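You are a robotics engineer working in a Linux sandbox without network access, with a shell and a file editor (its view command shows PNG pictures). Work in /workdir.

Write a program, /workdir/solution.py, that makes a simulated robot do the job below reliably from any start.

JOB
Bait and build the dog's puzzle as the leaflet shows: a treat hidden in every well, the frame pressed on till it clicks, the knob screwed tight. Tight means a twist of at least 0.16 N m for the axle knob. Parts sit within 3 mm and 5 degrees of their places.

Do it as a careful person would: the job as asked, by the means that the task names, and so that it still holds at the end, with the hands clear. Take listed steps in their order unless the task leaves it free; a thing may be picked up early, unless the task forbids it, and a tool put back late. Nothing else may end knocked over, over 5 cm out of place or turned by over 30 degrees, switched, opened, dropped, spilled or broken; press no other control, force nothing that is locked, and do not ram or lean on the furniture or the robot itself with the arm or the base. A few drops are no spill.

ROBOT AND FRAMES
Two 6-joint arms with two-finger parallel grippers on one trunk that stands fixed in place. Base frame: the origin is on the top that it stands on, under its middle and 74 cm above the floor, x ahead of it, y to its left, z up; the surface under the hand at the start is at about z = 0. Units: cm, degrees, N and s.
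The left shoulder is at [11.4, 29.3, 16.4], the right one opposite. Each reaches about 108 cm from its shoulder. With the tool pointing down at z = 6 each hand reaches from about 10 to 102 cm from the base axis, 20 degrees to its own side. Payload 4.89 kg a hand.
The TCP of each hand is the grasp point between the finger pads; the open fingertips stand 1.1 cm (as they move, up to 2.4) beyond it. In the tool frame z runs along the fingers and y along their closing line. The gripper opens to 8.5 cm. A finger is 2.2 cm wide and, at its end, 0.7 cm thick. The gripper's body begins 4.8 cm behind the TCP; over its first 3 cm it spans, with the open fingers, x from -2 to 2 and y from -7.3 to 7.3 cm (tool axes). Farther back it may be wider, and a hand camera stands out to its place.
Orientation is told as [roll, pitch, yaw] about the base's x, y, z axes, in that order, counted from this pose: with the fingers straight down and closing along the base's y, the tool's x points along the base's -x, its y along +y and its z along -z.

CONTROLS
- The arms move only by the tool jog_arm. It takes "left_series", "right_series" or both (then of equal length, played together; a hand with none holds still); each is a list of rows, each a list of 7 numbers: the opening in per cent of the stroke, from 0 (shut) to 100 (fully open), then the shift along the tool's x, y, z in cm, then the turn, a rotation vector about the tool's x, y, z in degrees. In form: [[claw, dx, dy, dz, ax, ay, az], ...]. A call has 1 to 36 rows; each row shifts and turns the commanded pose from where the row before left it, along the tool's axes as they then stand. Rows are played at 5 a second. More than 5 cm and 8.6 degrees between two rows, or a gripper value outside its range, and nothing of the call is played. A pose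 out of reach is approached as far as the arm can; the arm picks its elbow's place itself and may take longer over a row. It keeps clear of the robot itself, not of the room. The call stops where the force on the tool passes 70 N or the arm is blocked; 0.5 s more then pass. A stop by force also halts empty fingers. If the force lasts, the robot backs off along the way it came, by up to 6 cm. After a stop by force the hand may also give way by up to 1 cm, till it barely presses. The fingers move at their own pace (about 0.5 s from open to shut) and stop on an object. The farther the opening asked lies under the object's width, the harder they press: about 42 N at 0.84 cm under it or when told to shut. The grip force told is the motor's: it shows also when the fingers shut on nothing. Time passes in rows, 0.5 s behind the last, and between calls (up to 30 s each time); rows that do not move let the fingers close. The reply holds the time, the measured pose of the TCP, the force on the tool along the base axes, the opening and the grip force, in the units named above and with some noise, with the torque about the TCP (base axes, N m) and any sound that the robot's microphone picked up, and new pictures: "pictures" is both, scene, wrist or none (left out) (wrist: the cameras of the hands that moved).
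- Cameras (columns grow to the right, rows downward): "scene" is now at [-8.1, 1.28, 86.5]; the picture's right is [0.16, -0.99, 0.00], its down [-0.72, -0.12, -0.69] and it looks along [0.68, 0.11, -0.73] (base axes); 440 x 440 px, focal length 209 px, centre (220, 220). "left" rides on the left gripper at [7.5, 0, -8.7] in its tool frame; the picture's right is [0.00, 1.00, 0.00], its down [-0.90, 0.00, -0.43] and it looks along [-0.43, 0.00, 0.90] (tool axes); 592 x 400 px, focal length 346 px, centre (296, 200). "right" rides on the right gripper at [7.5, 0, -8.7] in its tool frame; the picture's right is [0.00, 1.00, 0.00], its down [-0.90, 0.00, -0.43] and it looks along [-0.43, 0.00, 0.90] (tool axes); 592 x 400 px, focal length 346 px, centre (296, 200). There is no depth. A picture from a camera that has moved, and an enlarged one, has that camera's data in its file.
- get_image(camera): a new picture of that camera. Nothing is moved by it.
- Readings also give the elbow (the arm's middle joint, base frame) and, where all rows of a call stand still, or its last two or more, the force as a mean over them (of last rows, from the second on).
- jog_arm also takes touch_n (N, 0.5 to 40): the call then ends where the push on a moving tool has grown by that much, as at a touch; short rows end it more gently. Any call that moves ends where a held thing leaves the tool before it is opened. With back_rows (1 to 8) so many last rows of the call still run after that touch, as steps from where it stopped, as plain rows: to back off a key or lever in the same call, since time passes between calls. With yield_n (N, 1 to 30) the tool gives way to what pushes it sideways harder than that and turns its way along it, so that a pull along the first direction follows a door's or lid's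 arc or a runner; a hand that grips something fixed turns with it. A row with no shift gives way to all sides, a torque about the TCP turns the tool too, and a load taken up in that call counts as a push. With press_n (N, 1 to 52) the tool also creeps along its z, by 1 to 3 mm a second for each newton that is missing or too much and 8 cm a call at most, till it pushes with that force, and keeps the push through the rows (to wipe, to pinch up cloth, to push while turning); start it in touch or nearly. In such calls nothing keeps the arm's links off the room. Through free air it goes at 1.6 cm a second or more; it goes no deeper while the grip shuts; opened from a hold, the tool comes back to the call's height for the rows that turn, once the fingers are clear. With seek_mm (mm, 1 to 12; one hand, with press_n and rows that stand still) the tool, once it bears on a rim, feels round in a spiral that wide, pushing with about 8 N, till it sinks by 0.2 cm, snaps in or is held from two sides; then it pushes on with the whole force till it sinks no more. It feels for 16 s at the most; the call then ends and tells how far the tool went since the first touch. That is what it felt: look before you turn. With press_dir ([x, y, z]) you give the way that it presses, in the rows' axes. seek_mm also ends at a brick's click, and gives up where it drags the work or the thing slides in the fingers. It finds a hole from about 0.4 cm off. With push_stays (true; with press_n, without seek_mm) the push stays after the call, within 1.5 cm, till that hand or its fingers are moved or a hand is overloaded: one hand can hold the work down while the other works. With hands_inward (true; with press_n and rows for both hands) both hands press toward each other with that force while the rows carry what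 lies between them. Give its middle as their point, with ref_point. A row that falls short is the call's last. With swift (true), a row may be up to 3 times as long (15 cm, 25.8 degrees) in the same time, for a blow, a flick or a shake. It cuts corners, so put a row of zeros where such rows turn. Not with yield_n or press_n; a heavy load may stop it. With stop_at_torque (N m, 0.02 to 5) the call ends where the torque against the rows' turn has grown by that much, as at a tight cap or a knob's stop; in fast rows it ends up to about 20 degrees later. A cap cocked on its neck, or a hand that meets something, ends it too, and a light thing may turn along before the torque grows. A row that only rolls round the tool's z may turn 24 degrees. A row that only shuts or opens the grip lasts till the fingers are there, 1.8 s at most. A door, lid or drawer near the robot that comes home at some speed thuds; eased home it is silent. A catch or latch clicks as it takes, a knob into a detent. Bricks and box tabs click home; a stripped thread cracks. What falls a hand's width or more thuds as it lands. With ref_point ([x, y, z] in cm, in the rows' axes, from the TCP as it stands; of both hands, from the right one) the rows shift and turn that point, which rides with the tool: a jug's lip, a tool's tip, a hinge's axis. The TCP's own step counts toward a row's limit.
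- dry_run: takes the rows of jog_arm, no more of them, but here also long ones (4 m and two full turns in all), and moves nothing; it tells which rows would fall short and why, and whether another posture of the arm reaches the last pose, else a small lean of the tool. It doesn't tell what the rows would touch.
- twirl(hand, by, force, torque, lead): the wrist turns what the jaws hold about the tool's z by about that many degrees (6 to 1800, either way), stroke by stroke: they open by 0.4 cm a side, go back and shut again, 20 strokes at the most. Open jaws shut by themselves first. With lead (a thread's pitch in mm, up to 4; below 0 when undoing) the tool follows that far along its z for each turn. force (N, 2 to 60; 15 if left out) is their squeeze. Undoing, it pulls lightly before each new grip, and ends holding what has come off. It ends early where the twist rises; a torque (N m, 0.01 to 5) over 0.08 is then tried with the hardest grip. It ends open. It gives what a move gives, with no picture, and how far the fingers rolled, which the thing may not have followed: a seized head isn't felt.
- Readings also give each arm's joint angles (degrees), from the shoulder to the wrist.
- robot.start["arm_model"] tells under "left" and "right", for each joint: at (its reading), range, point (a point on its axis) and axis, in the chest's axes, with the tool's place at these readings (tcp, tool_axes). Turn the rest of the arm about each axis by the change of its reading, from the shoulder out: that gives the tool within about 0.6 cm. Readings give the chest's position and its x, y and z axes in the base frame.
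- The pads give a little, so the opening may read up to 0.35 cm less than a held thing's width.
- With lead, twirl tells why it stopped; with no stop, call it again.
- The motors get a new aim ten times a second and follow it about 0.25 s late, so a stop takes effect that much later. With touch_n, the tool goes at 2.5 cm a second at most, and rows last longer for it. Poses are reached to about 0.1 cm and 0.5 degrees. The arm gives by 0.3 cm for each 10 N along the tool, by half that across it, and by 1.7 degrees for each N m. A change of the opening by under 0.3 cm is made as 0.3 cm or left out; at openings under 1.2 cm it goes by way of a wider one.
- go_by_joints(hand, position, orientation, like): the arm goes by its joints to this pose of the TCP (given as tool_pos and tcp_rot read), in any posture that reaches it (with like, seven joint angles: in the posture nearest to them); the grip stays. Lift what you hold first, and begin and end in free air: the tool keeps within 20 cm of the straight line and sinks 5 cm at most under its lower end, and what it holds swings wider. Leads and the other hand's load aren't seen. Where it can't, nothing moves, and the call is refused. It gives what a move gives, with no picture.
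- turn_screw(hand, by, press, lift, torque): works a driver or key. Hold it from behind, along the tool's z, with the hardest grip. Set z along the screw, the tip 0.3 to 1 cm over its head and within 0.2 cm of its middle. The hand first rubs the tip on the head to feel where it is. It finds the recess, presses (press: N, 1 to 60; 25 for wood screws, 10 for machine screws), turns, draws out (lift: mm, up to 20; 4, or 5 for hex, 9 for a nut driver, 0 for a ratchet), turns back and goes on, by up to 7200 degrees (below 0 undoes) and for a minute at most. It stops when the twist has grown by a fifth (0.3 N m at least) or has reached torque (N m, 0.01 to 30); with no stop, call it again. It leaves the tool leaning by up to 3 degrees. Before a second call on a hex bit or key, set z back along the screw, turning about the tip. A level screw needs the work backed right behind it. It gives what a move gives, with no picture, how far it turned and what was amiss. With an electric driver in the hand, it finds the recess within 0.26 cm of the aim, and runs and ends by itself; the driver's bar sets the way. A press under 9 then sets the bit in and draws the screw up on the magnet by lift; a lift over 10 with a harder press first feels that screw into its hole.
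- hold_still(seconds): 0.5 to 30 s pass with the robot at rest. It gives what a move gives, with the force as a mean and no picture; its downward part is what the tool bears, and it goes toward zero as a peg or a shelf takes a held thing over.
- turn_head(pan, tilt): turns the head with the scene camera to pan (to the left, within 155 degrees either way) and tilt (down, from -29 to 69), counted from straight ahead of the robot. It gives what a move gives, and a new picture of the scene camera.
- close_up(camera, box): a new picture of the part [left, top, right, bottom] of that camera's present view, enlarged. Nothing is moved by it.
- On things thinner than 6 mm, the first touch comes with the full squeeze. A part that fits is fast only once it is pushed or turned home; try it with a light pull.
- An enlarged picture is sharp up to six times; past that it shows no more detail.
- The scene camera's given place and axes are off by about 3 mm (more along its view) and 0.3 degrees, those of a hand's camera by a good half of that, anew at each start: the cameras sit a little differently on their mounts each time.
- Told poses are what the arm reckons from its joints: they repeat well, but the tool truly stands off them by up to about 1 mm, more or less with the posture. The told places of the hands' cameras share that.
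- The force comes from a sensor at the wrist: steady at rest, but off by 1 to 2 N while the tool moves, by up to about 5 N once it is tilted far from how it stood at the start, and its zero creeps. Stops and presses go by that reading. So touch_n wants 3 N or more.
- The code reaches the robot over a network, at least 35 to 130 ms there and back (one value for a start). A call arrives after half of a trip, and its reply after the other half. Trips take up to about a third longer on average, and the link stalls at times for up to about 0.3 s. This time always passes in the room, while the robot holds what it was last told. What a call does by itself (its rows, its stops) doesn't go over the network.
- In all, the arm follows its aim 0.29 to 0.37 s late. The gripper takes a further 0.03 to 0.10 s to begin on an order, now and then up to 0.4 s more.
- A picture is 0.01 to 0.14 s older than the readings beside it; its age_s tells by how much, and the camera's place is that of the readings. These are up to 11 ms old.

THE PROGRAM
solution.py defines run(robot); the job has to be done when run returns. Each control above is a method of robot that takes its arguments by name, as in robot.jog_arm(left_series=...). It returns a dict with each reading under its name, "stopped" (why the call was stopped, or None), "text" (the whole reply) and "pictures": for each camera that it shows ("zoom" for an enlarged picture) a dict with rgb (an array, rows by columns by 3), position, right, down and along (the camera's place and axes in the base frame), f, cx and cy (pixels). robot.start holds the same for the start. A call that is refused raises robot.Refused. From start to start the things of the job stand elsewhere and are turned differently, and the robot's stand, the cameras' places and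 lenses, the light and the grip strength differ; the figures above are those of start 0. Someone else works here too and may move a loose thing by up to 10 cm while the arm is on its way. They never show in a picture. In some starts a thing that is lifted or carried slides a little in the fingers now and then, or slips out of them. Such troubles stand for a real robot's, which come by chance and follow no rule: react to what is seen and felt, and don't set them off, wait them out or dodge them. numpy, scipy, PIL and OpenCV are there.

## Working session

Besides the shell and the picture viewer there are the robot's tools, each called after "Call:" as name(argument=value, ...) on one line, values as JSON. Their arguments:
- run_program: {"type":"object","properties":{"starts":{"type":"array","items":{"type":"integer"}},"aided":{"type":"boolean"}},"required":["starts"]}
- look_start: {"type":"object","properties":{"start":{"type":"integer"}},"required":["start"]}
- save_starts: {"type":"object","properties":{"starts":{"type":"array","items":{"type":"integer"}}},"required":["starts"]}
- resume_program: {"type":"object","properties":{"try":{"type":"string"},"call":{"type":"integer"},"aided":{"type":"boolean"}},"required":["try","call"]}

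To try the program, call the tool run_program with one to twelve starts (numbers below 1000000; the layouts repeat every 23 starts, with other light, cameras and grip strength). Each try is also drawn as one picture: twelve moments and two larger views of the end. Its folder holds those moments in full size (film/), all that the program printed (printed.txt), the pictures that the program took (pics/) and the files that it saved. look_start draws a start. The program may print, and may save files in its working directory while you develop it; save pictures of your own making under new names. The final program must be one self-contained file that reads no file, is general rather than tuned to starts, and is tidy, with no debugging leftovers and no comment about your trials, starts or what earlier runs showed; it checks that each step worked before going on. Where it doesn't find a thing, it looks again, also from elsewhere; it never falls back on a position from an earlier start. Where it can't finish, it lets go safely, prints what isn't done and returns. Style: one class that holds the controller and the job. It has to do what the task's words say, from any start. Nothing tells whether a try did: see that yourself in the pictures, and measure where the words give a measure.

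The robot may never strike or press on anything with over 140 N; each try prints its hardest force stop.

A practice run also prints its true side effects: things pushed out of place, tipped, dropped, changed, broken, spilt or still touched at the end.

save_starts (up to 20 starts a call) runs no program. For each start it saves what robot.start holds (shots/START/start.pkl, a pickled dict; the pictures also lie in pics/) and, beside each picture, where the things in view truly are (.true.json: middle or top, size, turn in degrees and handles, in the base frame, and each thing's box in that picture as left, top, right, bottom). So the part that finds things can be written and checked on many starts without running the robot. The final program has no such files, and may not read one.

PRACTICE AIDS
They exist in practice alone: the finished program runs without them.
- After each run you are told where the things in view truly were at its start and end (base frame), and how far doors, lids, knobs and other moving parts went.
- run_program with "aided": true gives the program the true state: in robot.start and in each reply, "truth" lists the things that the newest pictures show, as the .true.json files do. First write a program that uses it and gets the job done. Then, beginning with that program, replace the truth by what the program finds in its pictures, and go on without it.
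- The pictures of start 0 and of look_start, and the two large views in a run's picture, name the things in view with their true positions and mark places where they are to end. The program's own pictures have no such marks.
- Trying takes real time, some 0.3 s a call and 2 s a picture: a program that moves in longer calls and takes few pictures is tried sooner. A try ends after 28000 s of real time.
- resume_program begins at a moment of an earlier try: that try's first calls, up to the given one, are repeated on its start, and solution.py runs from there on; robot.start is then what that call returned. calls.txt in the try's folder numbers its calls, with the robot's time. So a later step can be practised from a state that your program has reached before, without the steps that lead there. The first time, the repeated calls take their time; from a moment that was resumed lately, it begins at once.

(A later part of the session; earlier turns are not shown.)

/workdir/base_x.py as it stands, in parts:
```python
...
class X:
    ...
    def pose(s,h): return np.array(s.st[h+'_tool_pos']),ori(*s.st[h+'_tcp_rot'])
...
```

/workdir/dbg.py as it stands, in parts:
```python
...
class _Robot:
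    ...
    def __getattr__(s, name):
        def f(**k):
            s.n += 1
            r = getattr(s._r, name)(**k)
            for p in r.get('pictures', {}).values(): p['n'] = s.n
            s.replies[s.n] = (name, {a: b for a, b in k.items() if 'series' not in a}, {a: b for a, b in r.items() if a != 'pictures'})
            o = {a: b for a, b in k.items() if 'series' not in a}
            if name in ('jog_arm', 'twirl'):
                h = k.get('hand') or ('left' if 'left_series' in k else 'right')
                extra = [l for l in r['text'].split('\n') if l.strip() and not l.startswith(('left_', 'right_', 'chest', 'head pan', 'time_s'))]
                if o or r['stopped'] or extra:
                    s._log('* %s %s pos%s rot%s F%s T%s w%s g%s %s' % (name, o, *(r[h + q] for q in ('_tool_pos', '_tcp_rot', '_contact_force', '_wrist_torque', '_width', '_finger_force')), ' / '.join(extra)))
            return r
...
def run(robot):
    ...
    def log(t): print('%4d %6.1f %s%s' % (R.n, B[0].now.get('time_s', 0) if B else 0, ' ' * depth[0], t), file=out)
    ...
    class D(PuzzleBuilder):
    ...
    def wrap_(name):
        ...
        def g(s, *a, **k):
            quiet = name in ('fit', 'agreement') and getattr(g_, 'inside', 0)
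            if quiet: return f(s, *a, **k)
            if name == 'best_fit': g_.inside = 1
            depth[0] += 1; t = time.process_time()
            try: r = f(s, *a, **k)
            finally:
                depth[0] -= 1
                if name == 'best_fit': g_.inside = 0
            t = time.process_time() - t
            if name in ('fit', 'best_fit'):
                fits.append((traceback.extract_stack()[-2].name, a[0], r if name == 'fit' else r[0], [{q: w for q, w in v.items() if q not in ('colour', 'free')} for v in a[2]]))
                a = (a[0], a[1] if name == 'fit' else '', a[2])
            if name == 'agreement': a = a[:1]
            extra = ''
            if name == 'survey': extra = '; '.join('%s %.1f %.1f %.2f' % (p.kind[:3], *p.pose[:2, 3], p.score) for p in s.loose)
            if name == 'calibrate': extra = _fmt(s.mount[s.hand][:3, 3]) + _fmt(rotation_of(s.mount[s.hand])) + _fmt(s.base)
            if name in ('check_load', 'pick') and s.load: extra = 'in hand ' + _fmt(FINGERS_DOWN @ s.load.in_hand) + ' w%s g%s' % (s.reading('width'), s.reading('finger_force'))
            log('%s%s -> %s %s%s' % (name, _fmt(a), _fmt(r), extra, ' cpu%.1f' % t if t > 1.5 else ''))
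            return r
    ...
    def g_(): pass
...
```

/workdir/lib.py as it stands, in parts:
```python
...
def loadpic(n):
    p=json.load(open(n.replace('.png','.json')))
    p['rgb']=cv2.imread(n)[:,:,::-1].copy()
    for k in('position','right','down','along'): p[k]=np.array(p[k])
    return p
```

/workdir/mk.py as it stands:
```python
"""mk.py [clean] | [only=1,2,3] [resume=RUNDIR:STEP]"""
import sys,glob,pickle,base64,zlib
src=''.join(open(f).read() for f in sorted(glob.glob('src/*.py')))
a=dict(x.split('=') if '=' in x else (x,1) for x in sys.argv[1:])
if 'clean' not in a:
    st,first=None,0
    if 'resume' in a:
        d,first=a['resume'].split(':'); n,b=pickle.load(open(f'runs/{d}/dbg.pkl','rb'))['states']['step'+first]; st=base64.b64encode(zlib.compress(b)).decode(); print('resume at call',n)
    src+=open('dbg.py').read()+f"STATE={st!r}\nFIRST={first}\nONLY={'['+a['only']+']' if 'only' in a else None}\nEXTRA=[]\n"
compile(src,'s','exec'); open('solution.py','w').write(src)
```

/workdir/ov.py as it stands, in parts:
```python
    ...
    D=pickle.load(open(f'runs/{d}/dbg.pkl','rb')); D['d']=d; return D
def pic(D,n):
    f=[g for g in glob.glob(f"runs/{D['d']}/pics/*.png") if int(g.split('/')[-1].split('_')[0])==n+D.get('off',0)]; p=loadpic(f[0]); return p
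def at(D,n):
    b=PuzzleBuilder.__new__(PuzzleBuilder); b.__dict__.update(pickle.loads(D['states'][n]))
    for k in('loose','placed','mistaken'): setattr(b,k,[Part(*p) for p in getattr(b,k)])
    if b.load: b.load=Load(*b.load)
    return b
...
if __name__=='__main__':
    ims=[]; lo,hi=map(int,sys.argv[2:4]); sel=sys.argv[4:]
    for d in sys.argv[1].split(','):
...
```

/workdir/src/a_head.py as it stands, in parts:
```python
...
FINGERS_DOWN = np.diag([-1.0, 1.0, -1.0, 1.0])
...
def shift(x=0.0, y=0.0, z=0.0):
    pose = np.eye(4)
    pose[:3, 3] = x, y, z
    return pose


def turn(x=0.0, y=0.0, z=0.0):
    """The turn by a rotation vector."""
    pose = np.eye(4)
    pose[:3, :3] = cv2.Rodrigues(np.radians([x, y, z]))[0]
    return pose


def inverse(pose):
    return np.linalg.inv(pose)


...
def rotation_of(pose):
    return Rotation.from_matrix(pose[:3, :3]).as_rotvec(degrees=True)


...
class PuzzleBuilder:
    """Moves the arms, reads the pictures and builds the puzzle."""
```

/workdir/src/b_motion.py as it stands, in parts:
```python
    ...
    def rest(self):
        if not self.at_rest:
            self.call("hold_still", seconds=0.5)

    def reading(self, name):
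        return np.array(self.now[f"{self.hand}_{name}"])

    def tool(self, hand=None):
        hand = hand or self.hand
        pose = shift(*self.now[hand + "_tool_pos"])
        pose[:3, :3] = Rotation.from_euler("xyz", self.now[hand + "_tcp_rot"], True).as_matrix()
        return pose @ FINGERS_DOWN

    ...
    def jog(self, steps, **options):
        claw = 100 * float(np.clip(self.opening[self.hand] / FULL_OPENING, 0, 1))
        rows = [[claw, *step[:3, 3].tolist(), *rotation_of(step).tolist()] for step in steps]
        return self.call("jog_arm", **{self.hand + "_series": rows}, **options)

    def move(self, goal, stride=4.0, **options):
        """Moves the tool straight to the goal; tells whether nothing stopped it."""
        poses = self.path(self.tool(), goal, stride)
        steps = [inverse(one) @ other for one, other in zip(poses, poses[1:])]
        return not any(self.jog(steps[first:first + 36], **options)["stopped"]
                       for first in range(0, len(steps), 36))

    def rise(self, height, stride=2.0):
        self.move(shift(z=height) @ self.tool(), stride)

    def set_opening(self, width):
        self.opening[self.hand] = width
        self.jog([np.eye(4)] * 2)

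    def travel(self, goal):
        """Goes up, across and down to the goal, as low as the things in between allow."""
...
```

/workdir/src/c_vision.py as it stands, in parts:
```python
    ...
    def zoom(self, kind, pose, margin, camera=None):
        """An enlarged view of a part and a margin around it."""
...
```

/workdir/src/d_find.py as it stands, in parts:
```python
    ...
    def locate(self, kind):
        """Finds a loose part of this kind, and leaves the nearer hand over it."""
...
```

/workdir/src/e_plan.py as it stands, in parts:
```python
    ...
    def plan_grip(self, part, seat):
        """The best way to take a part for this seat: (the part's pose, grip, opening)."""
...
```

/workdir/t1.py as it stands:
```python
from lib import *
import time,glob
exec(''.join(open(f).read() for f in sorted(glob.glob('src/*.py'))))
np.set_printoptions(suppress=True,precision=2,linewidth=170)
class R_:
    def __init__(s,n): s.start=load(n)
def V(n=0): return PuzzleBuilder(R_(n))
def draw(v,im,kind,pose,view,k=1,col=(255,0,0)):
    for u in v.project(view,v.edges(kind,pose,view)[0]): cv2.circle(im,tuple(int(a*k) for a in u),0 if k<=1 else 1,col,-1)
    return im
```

View /workdir/runs/010_start8/film.png

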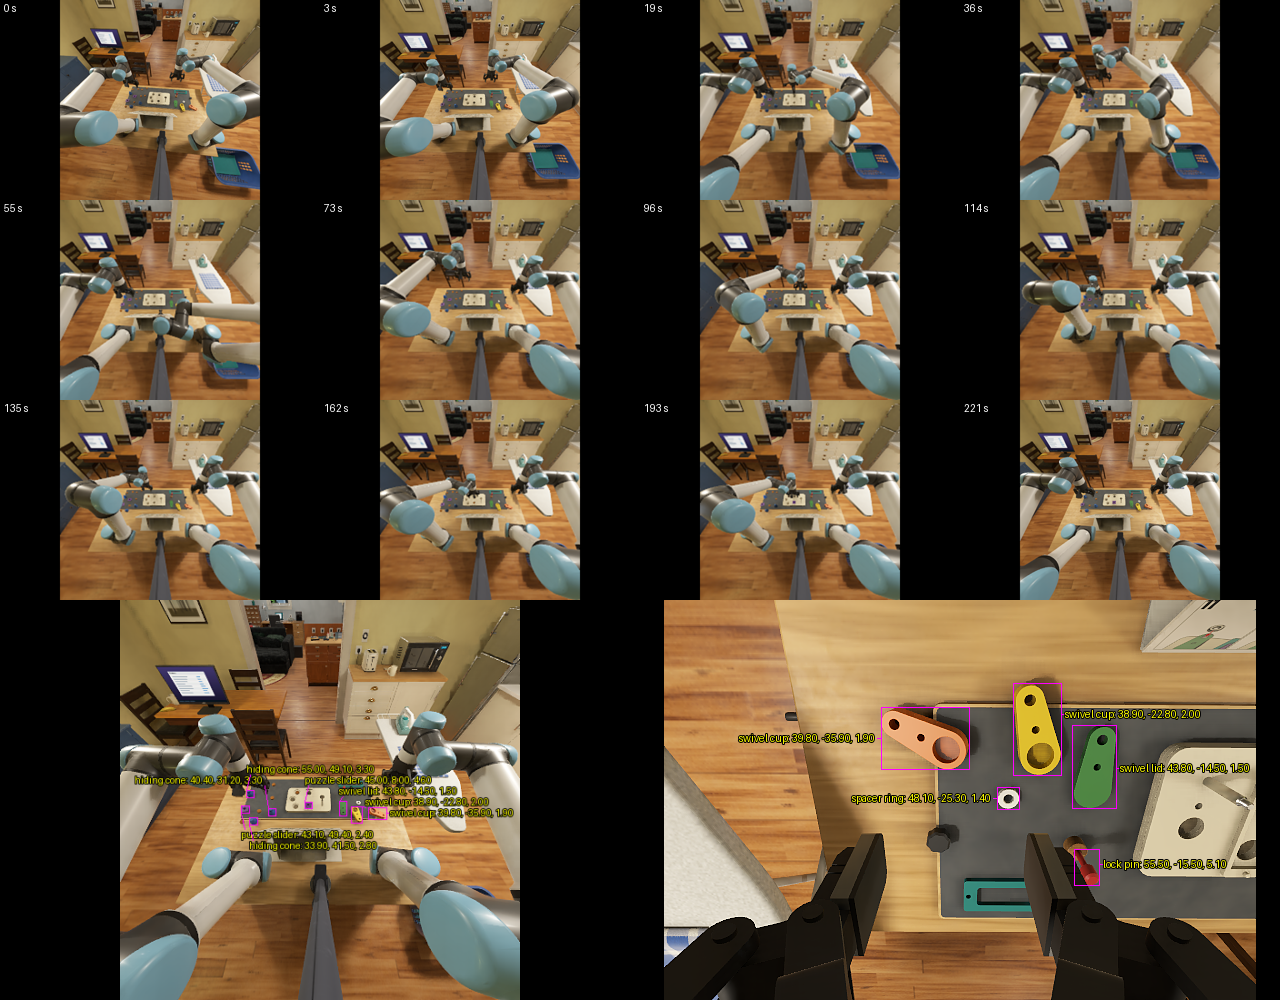

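```bash
cd /workdir
python3 - <<'E'
s=open('dbg.py').read()
s=s.replace("('left_', 'right_', 'chest', 'head pan', 'time_s'))]","('left_', 'right_', 'chest', 'head pan', 'time_s', 'left joints', 'right joints'))]")
s=s.replace("if name == 'best_fit': g_.inside = 1","if name in ('best_fit', 'calibrate'): g_.inside = 1").replace("if name == 'best_fit': g_.inside = 0","if name in ('best_fit', 'calibrate'): g_.inside = 0")
s=s.replace("            if name == 'agreement': a = a[:1]\n","            if name == 'agreement': a = a[:1]\n            if name in ('plan_grip', 'pick'): a = (a[0].kind,)\n")
open('dbg.py','w').write(s)
s=open('mk.py').read()
s=s.replace("compile(src","if 'exp' in a: src+=open('exp.py').read()\ncompile(src")
open('mk.py','w').write(s)
E
cat > exp.py <<'E'
def _exp(s):
    f=open('exp.txt','w',buffering=1)
    s.move(shift(50,10,20)@FINGERS_DOWN); s.rest(); aim=s.tool()
    def go(label,steps,**k):
        nonlocal aim
        s.jog(steps,**k)
        for st in steps: aim=aim@st
        e=inverse(aim)@s.tool(); s.rest(); e2=inverse(aim)@s.tool()
        print(label,np.round(e2[:3,3]*100).astype(int),np.round(rotation_of(e2)*10).astype(int),'' if np.abs(e-e2)[:3,3].max()<.015 else 'late',file=f)
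    for d in (.2,.5,2):
        for sg in (1,-1): go('diag %.1f'%(d*sg),[shift(*[d*sg]*3)])
    for sg in (1,-1): go('6 rows %d'%sg,[shift(*[sg*.3]*3)]*6)
    for sg in (1,-1): go('z rows %d'%sg,[shift(z=sg*.25)]*12)
    for sg in (1,-1): go('z touch %d'%sg,[shift(z=sg*.25)]*12,touch_n=5)
    for sg in (1,-1): go('z fast %d'%sg,[shift(z=sg*2)]*2)
    for d in (.6,1.5,4):
        for sg in (1,-1): go('rot %.1f'%(d*sg),[turn(*[d*sg]*3)])
    for i in range(8): go('x+.03',[shift(.03)])
    for i in range(6): go('x+.03,z',[shift(.03,0,.5*(-1)**i)])
    for i in range(6): go('yaw+.15',[turn(z=.15)])
    for i in range(6): go('yaw+.15,tilt',[turn(1.5*(-1)**i,0,.15)])
    part=s.locate('treat'); pose,grip,s.opening[s.hand]=s.plan_grip(part,shift()); s.travel(pose@grip@shift(z=-3.5)); s.move(pose@grip,.4)
    for w in (2.6,2.55,2.5,2.45,2.4,2.35,2.3,2.2):
        s.set_opening(w); a=(s.reading('width'),s.reading('finger_force')); s.rest(); print(w,*a,s.reading('width'),s.reading('finger_force'),file=f); s.zoom('treat',pose,1); s.set_opening(3.6)
    s.rise(5); s.zoom('treat',pose,1)
PuzzleBuilder.build=_exp
E
python3 mk.py resume=010_start2:0 exp; python3 ov.py 010_start8 85 170
```

```text
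resume at call 64Traceback (most recent call last):
  File "/workdir/ov.py", line 30, in <module>
    montage([tile(*i,W=W) for i in ims],cols)
             ~~~~^^^^^^^^
  File "/workdir/ov.py", line 17, in tile
    b=at(D,n); p=pic(D,n); view=b.develop(p,cam); k=min(W/p['rgb'].shape[1],W/1.48/p['rgb'].shape[0])
                 ~~~^^^^^
  File "/workdir/ov.py", line 6, in pic
    f=[g for g in glob.glob(f"runs/{D['d']}/pics/*.png") if int(g.split('/')[-1].split('_')[0])==n+D.get('off',0)]; p=loadpic(f[0]); return p
                                                                                                                              ~^^^
IndexError: list index out of range
```

View /workdir/pics/z1.png

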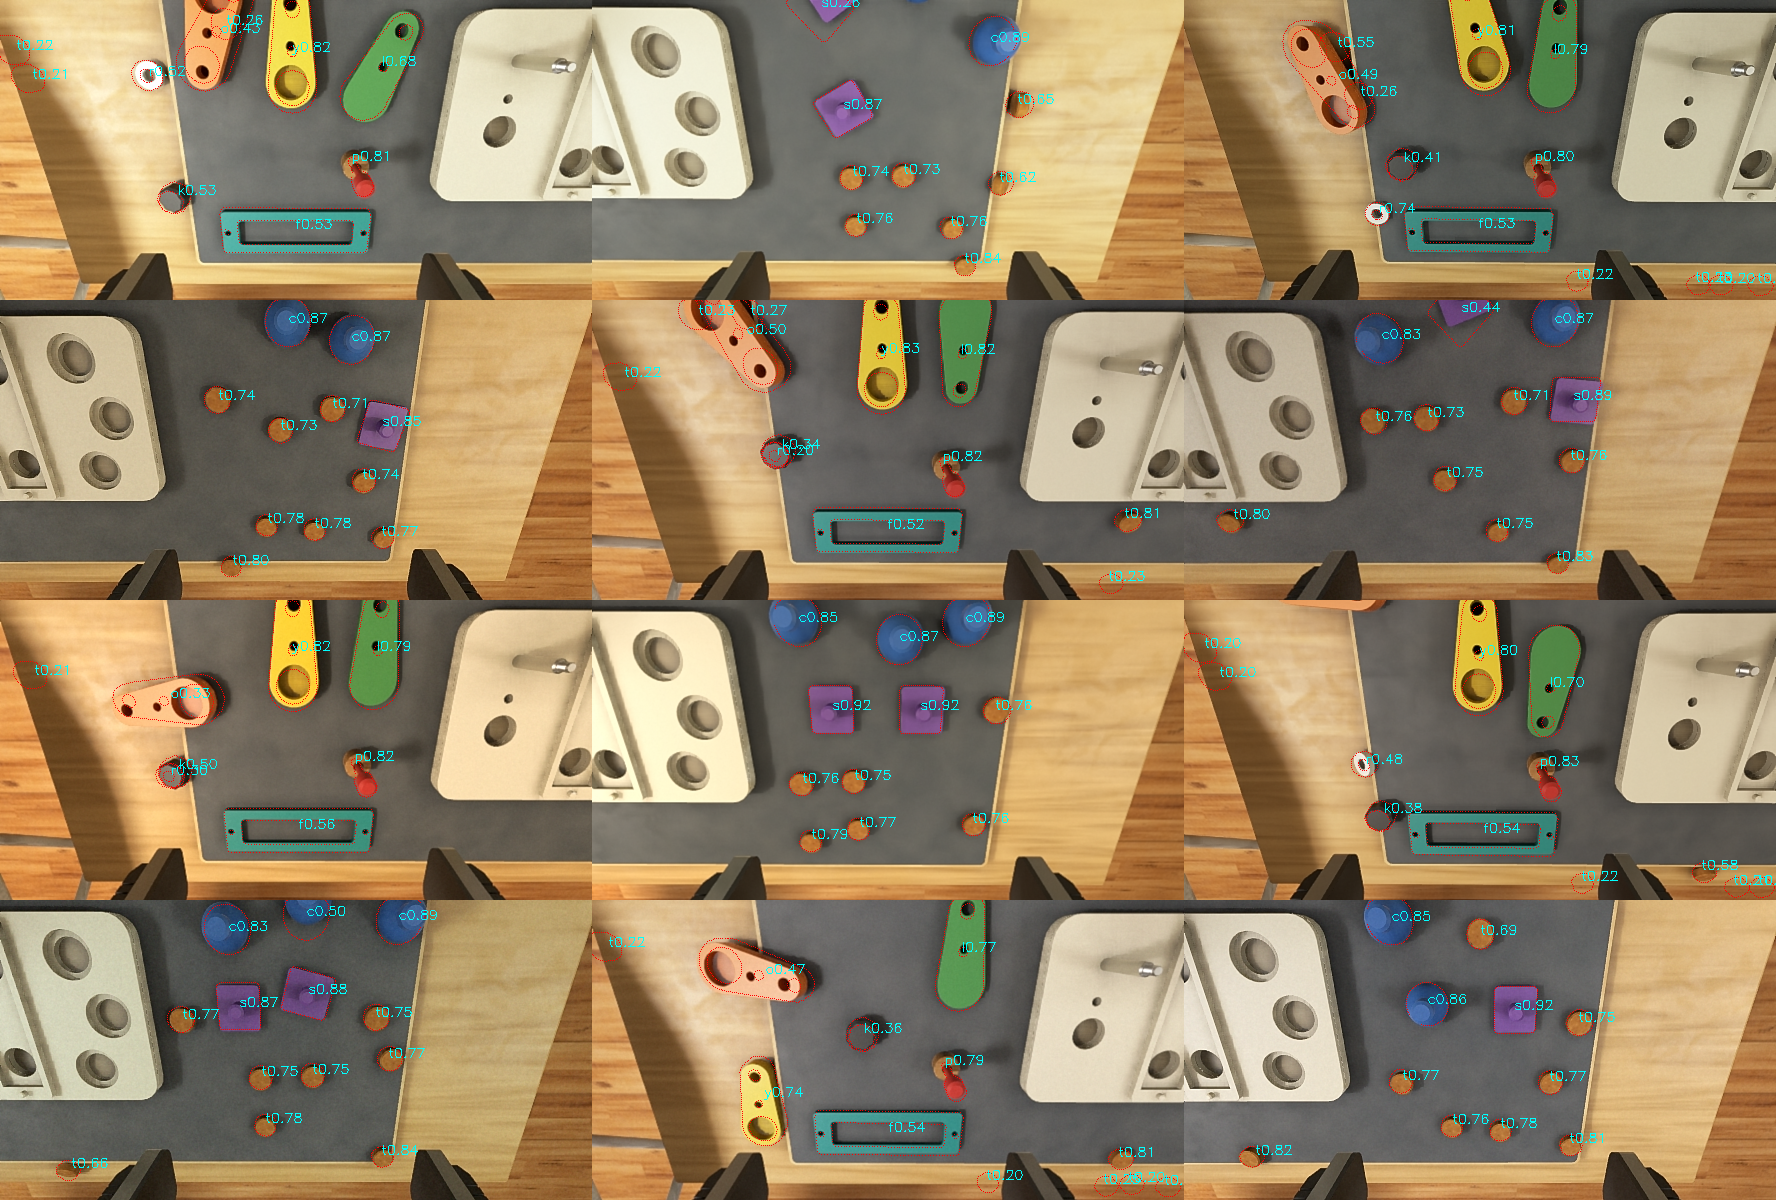

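```bash
cd /workdir && python3 - <<'E'
s=open('ov.py').read()
a=s.index('def pic('); b=s.index('def at(')
s=s[:a]+'''def pic(D,n):
    fs=sorted(glob.glob(f"runs/{D['d']}/pics/*.png"),key=lambda g:int(g.split('/')[-1].split('_')[0]))
    ns=[k for k,r in D['replies'].items() if r[0] in('get_image','close_up','turn_head')]
    return loadpic(fs[len(fs)-len(ns)+ns.index(n)])
'''+s[b:]
s=s.replace("    ims=[]; lo,hi","    import os; os.system('rm -f pics/z1.png'); ims=[]; lo,hi")
open('ov.py','w').write(s)
E
python3 ov.py 010_start8 85 185
```

```text
(no output)
```

Call:
resume_program(try="010_start2", call=64)

```text
start 2: the program ran to its end; ended at 223 s after 137 calls; force stops 0; side effects: none; picture: runs/011_start2/film.png
truly, at the start (base frame, cm): swivel cup middle [40.3, -42.1, 2.0], turned 81.0 degrees; swivel cup middle [43.8, -32.5, 2.0], turned 90.0 degrees; swivel lid middle [43.8, -24.5, 1.5], turned 90.0 degrees; spacer ring middle [55.7, -44.9, 1.4], turned -2.0 degrees; lock pin middle [55.5, -25.5, 5.1], turned 90.0 degrees; puzzle slider middle [49.5, 22.0, 2.4], turned 90.0 degrees; puzzle slider middle [42.4, 35.1, 2.4], turned 124.0 degrees; hiding cone middle [36.1, 11.5, 3.3], turned 135.0 degrees; hiding cone middle [37.5, 22.2, 3.3], turned 35.0 degrees; hiding cone middle [34.6, 37.4, 2.9], turned -94.0 degrees; round dog treat middle [57.8, 18.0, 1.6], turned 90.0 degrees; round dog treat middle [57.8, 36.0, 1.6], turned 90.0 degrees; round dog treat middle [70.3, 41.9, 1.1], turned 15.0 degrees; round dog treat middle [64.4, 30.3, 1.6], turned 90.0 degrees; axle knob middle [65.4, -44.9, 2.1], turned -126.0 degrees; slider frame middle [64.5, -32.0, 1.5], turned 180.0 degrees
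truly, at the end (base frame, cm): swivel cup middle [40.3, -42.1, 2.0], turned 81.0 degrees; swivel cup middle [43.8, -32.5, 2.0], turned 90.0 degrees; swivel lid middle [43.8, -24.5, 1.5], turned 90.0 degrees; spacer ring middle [55.7, -44.9, 1.4], turned -2.0 degrees; lock pin middle [55.5, -25.5, 5.1], turned 90.0 degrees; puzzle slider middle [49.5, 22.0, 2.4], turned 90.0 degrees; puzzle slider middle [42.4, 35.1, 2.4], turned 124.0 degrees; hiding cone middle [36.1, 11.5, 3.3], turned 135.0 degrees; hiding cone middle [37.5, 22.2, 3.3], turned 35.0 degrees; hiding cone middle [34.6, 37.4, 2.9], turned -94.0 degrees; round dog treat middle [57.8, 18.0, 1.6], turned 90.0 degrees; round dog treat middle [48.9, 30.5, 1.6], turned -19.0 degrees; round dog treat middle [50.8, 37.0, 1.6], turned -60.0 degrees; round dog treat middle [57.8, 36.0, 1.6], turned 90.0 degrees; round dog treat middle [70.3, 41.9, 1.1], turned 15.0 degrees; round dog treat middle [64.4, 30.3, 1.6], turned 90.0 degrees
```

View /workdir/pics/z1.png

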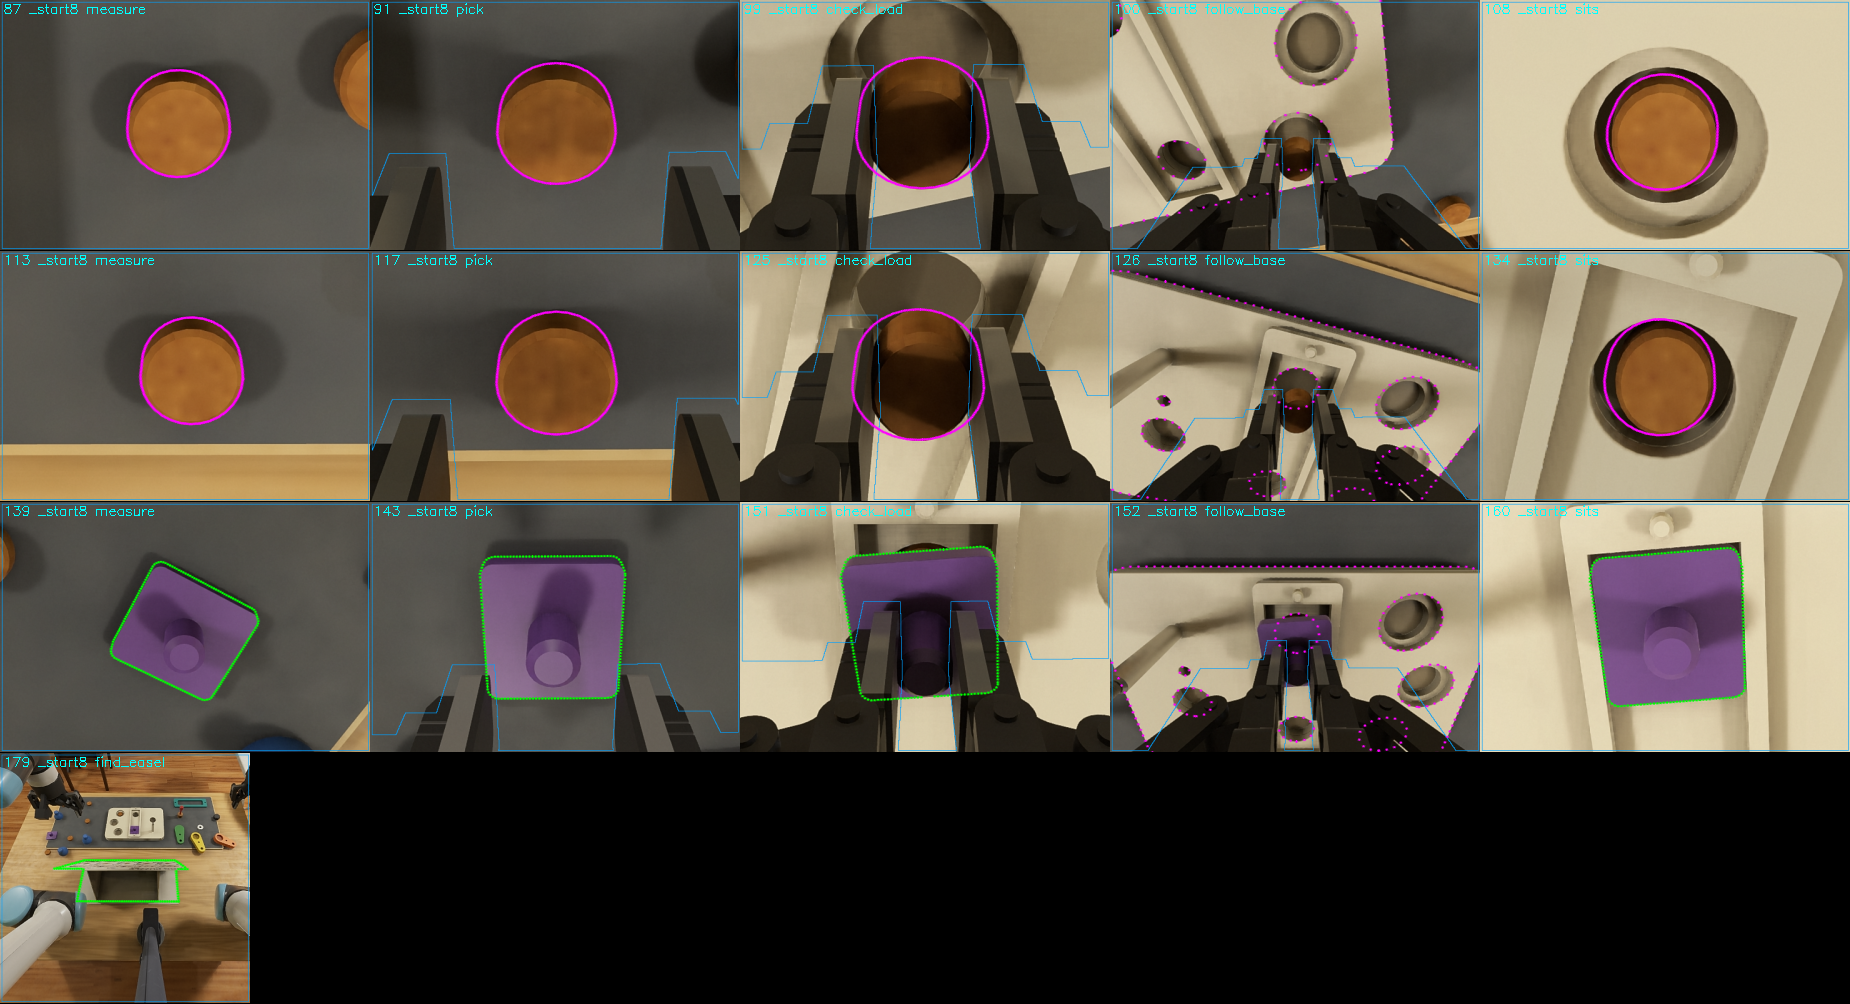

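```bash
cd /workdir && cat runs/011_start2/exp.txt | tr -s ' ' | paste - - | expand -t 45
```

```text
diag 0.2 [-4 1 -1] [0 0 0] late              diag -0.2 [0 0 2] [0 0 0] 
diag 0.5 [-3 6 3] [0 0 0]                    diag -0.5 [ 0 1 -2] [0 0 0] 
diag 2.0 [-3 -2 2] [0 0 0] late              diag -2.0 [-7 -5 -1] [0 0 0] late
6 rows 1 [-4 -3 -2] [0 0 0]                  6 rows -1 [-6 1 -6] [0 0 0] 
z rows 1 [-5 1 -4] [0 0 0]                   z rows -1 [-6 0 4] [0 0 0] late
z touch 1 [-6 -1 2] [0 0 0] late             z touch -1 [-3 -2 2] [0 0 0] 
z fast 1 [-6 -1 -1] [0 0 0]                  z fast -1 [-5 -3 -2] [0 0 0] late
rot 0.6 [-7 -2 -2] [-1 -1 -1]                rot -0.6 [-6 -3 -2] [0 0 0] 
rot 1.5 [-7 1 -1] [0 0 0] late               rot -1.5 [-5 -1 -1] [ 0 -2 -1] late
rot 4.0 [-10 5 -1] [ 0 -1 -3]                rot -4.0 [-6 1 -3] [ 1 -2 0] late
x+.03 [-9 1 -3] [ 1 -2 0]                    x+.03 [-3 -3 -4] [ 1 -2 0] 
x+.03 [-6 -3 -4] [ 1 -2 0]                   x+.03 [-9 -3 -4] [ 1 -2 0] 
x+.03 [-2 3 -4] [ 1 -2 0]                    x+.03 [-5 3 -4] [ 1 -2 0] 
x+.03 [-8 3 -4] [ 1 -2 0]                    x+.03 [-11 3 -4] [ 1 -2 0] 
x+.03,z [-2 3 0] [ 1 -2 0] late              x+.03,z [-4 1 -4] [ 1 -2 0] 
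x+.03,z [-6 1 -2] [ 1 -2 0]                  x+.03,z [-11 1 -1] [ 1 -2 0] 
x+.03,z [-2 1 -2] [ 1 -2 0]                  x+.03,z [-5 2 -1] [ 1 -2 0] 
yaw+.15 [-6 2 -1] [ 1 -2 -1]                 yaw+.15 [-6 2 -2] [ 1 -2 -3] 
yaw+.15 [-5 2 -1] [ 1 -2 1]                  yaw+.15 [-5 2 -1] [ 1 -2 -1] 
yaw+.15 [-5 2 -1] [ 1 -2 -2]                 yaw+.15 [-5 2 -1] [ 1 -2 -4] 
yaw+.15,tilt [-6 -2 1] [-2 -2 -1]            yaw+.15,tilt [-4 -4 2] [ 0 -2 -3] late
yaw+.15,tilt [-6 1 7] [ 0 -1 0] late         yaw+.15,tilt [-7 -1 6] [-1 -2 -2] late
yaw+.15,tilt [-7 3 6] [-1 -2 -3]             yaw+.15,tilt [-6 0 7] [-1 -2 -1] late
2.6 2.57 0.5 2.57 0.4                        2.55 2.57 0.1 2.57 0.0
2.5 2.52 1.6 2.52 1.7                        2.45 2.52 3.0 2.52 2.8
2.4 2.52 3.2 2.52 3.2                        2.35 2.4 3.4 2.4 2.8
2.3 2.4 2.6 2.4 3.5                          2.2 2.36 6.0 2.36 5.7
```

```bash
cd /workdir && cat > lg.sh <<'E'
#!/bin/bash
# lg.sh RUN lo hi [grep]
awk -v a=$2 -v b=$3 '($1>=a && $1<=b) || $1!~/^[0-9]+$/' runs/$1/log.txt | grep -E "${4:-.}" | sed 's/ \(left\|right\) joints allow.*//; s/jog_arm //' | cut -c1-${W:-230}
E
chmod +x lg.sh; ./lg.sh 010_start21 118 150 'touch|pick|plan|measure'; python3 ov.py 010_start21 118 156 slider
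```

```text
 124  152.8 measure((slider <34.38 35.74 1.00 y0.0 t0.0> 0.88)) -> (slider <34.74 35.70 0.58 y8.1 t12.2> 0.80) 
 124  152.8  plan_grip((slider <34.74 35.70 0.58 y8.1 t12.2> 0.80) <-5.00 0.00 0.00 y0.0 t0.0>) -> (<34.74 35.70 0.58 y8.1 t12.2> <0.00 0.00 3.51 y0.0 t0.0> 3.10) 
 130  158.8  * {'touch_n': 5} pos[33.78, 35.64, 6.34] rot[-0.8, -12.0, 8.0] F[-0.2, -0.6, 0.9] T[0.09, 0.02, 0.06] w3.11 g0.0 left hand out of reach, approached as far as the arm can: row 3 (row 3: the arm would meet the robot's b
 133  164.5 pick((slider <34.74 35.70 0.58 y8.1 t12.2> 0.80) <-5.00 0.00 0.00 y0.0 t0.0>) -> False 
 142  172.4 measure((slider <34.38 35.74 1.00 y0.0 t0.0> 0.88)) -> (slider <34.73 35.71 0.66 y7.8 t10.2> 0.85) 
 142  172.4  plan_grip((slider <34.73 35.71 0.66 y7.8 t10.2> 0.85) <-5.00 0.00 0.00 y0.0 t0.0>) -> (<34.73 35.71 0.66 y7.8 t10.2> <0.00 0.00 3.51 y0.0 t0.0> 3.10) 
 148  178.3  * {'touch_n': 5} pos[34.13, 35.85, 4.89] rot[-2.2, -9.5, 8.0] F[-0.1, -0.2, 1.3] T[0.04, 0.02, 0.02] w3.15 g0.1 left hand out of reach, approached as far as the arm can: row 7 (row 7: the arm would meet the robot's bo
 150  183.5 pick((slider <34.73 35.71 0.66 y7.8 t10.2> 0.85) <-5.00 0.00 0.00 y0.0 t0.0>) -> True in hand <-0.01 -0.07 -4.31 y0.0 t0.2> w1.59 g46.9
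```

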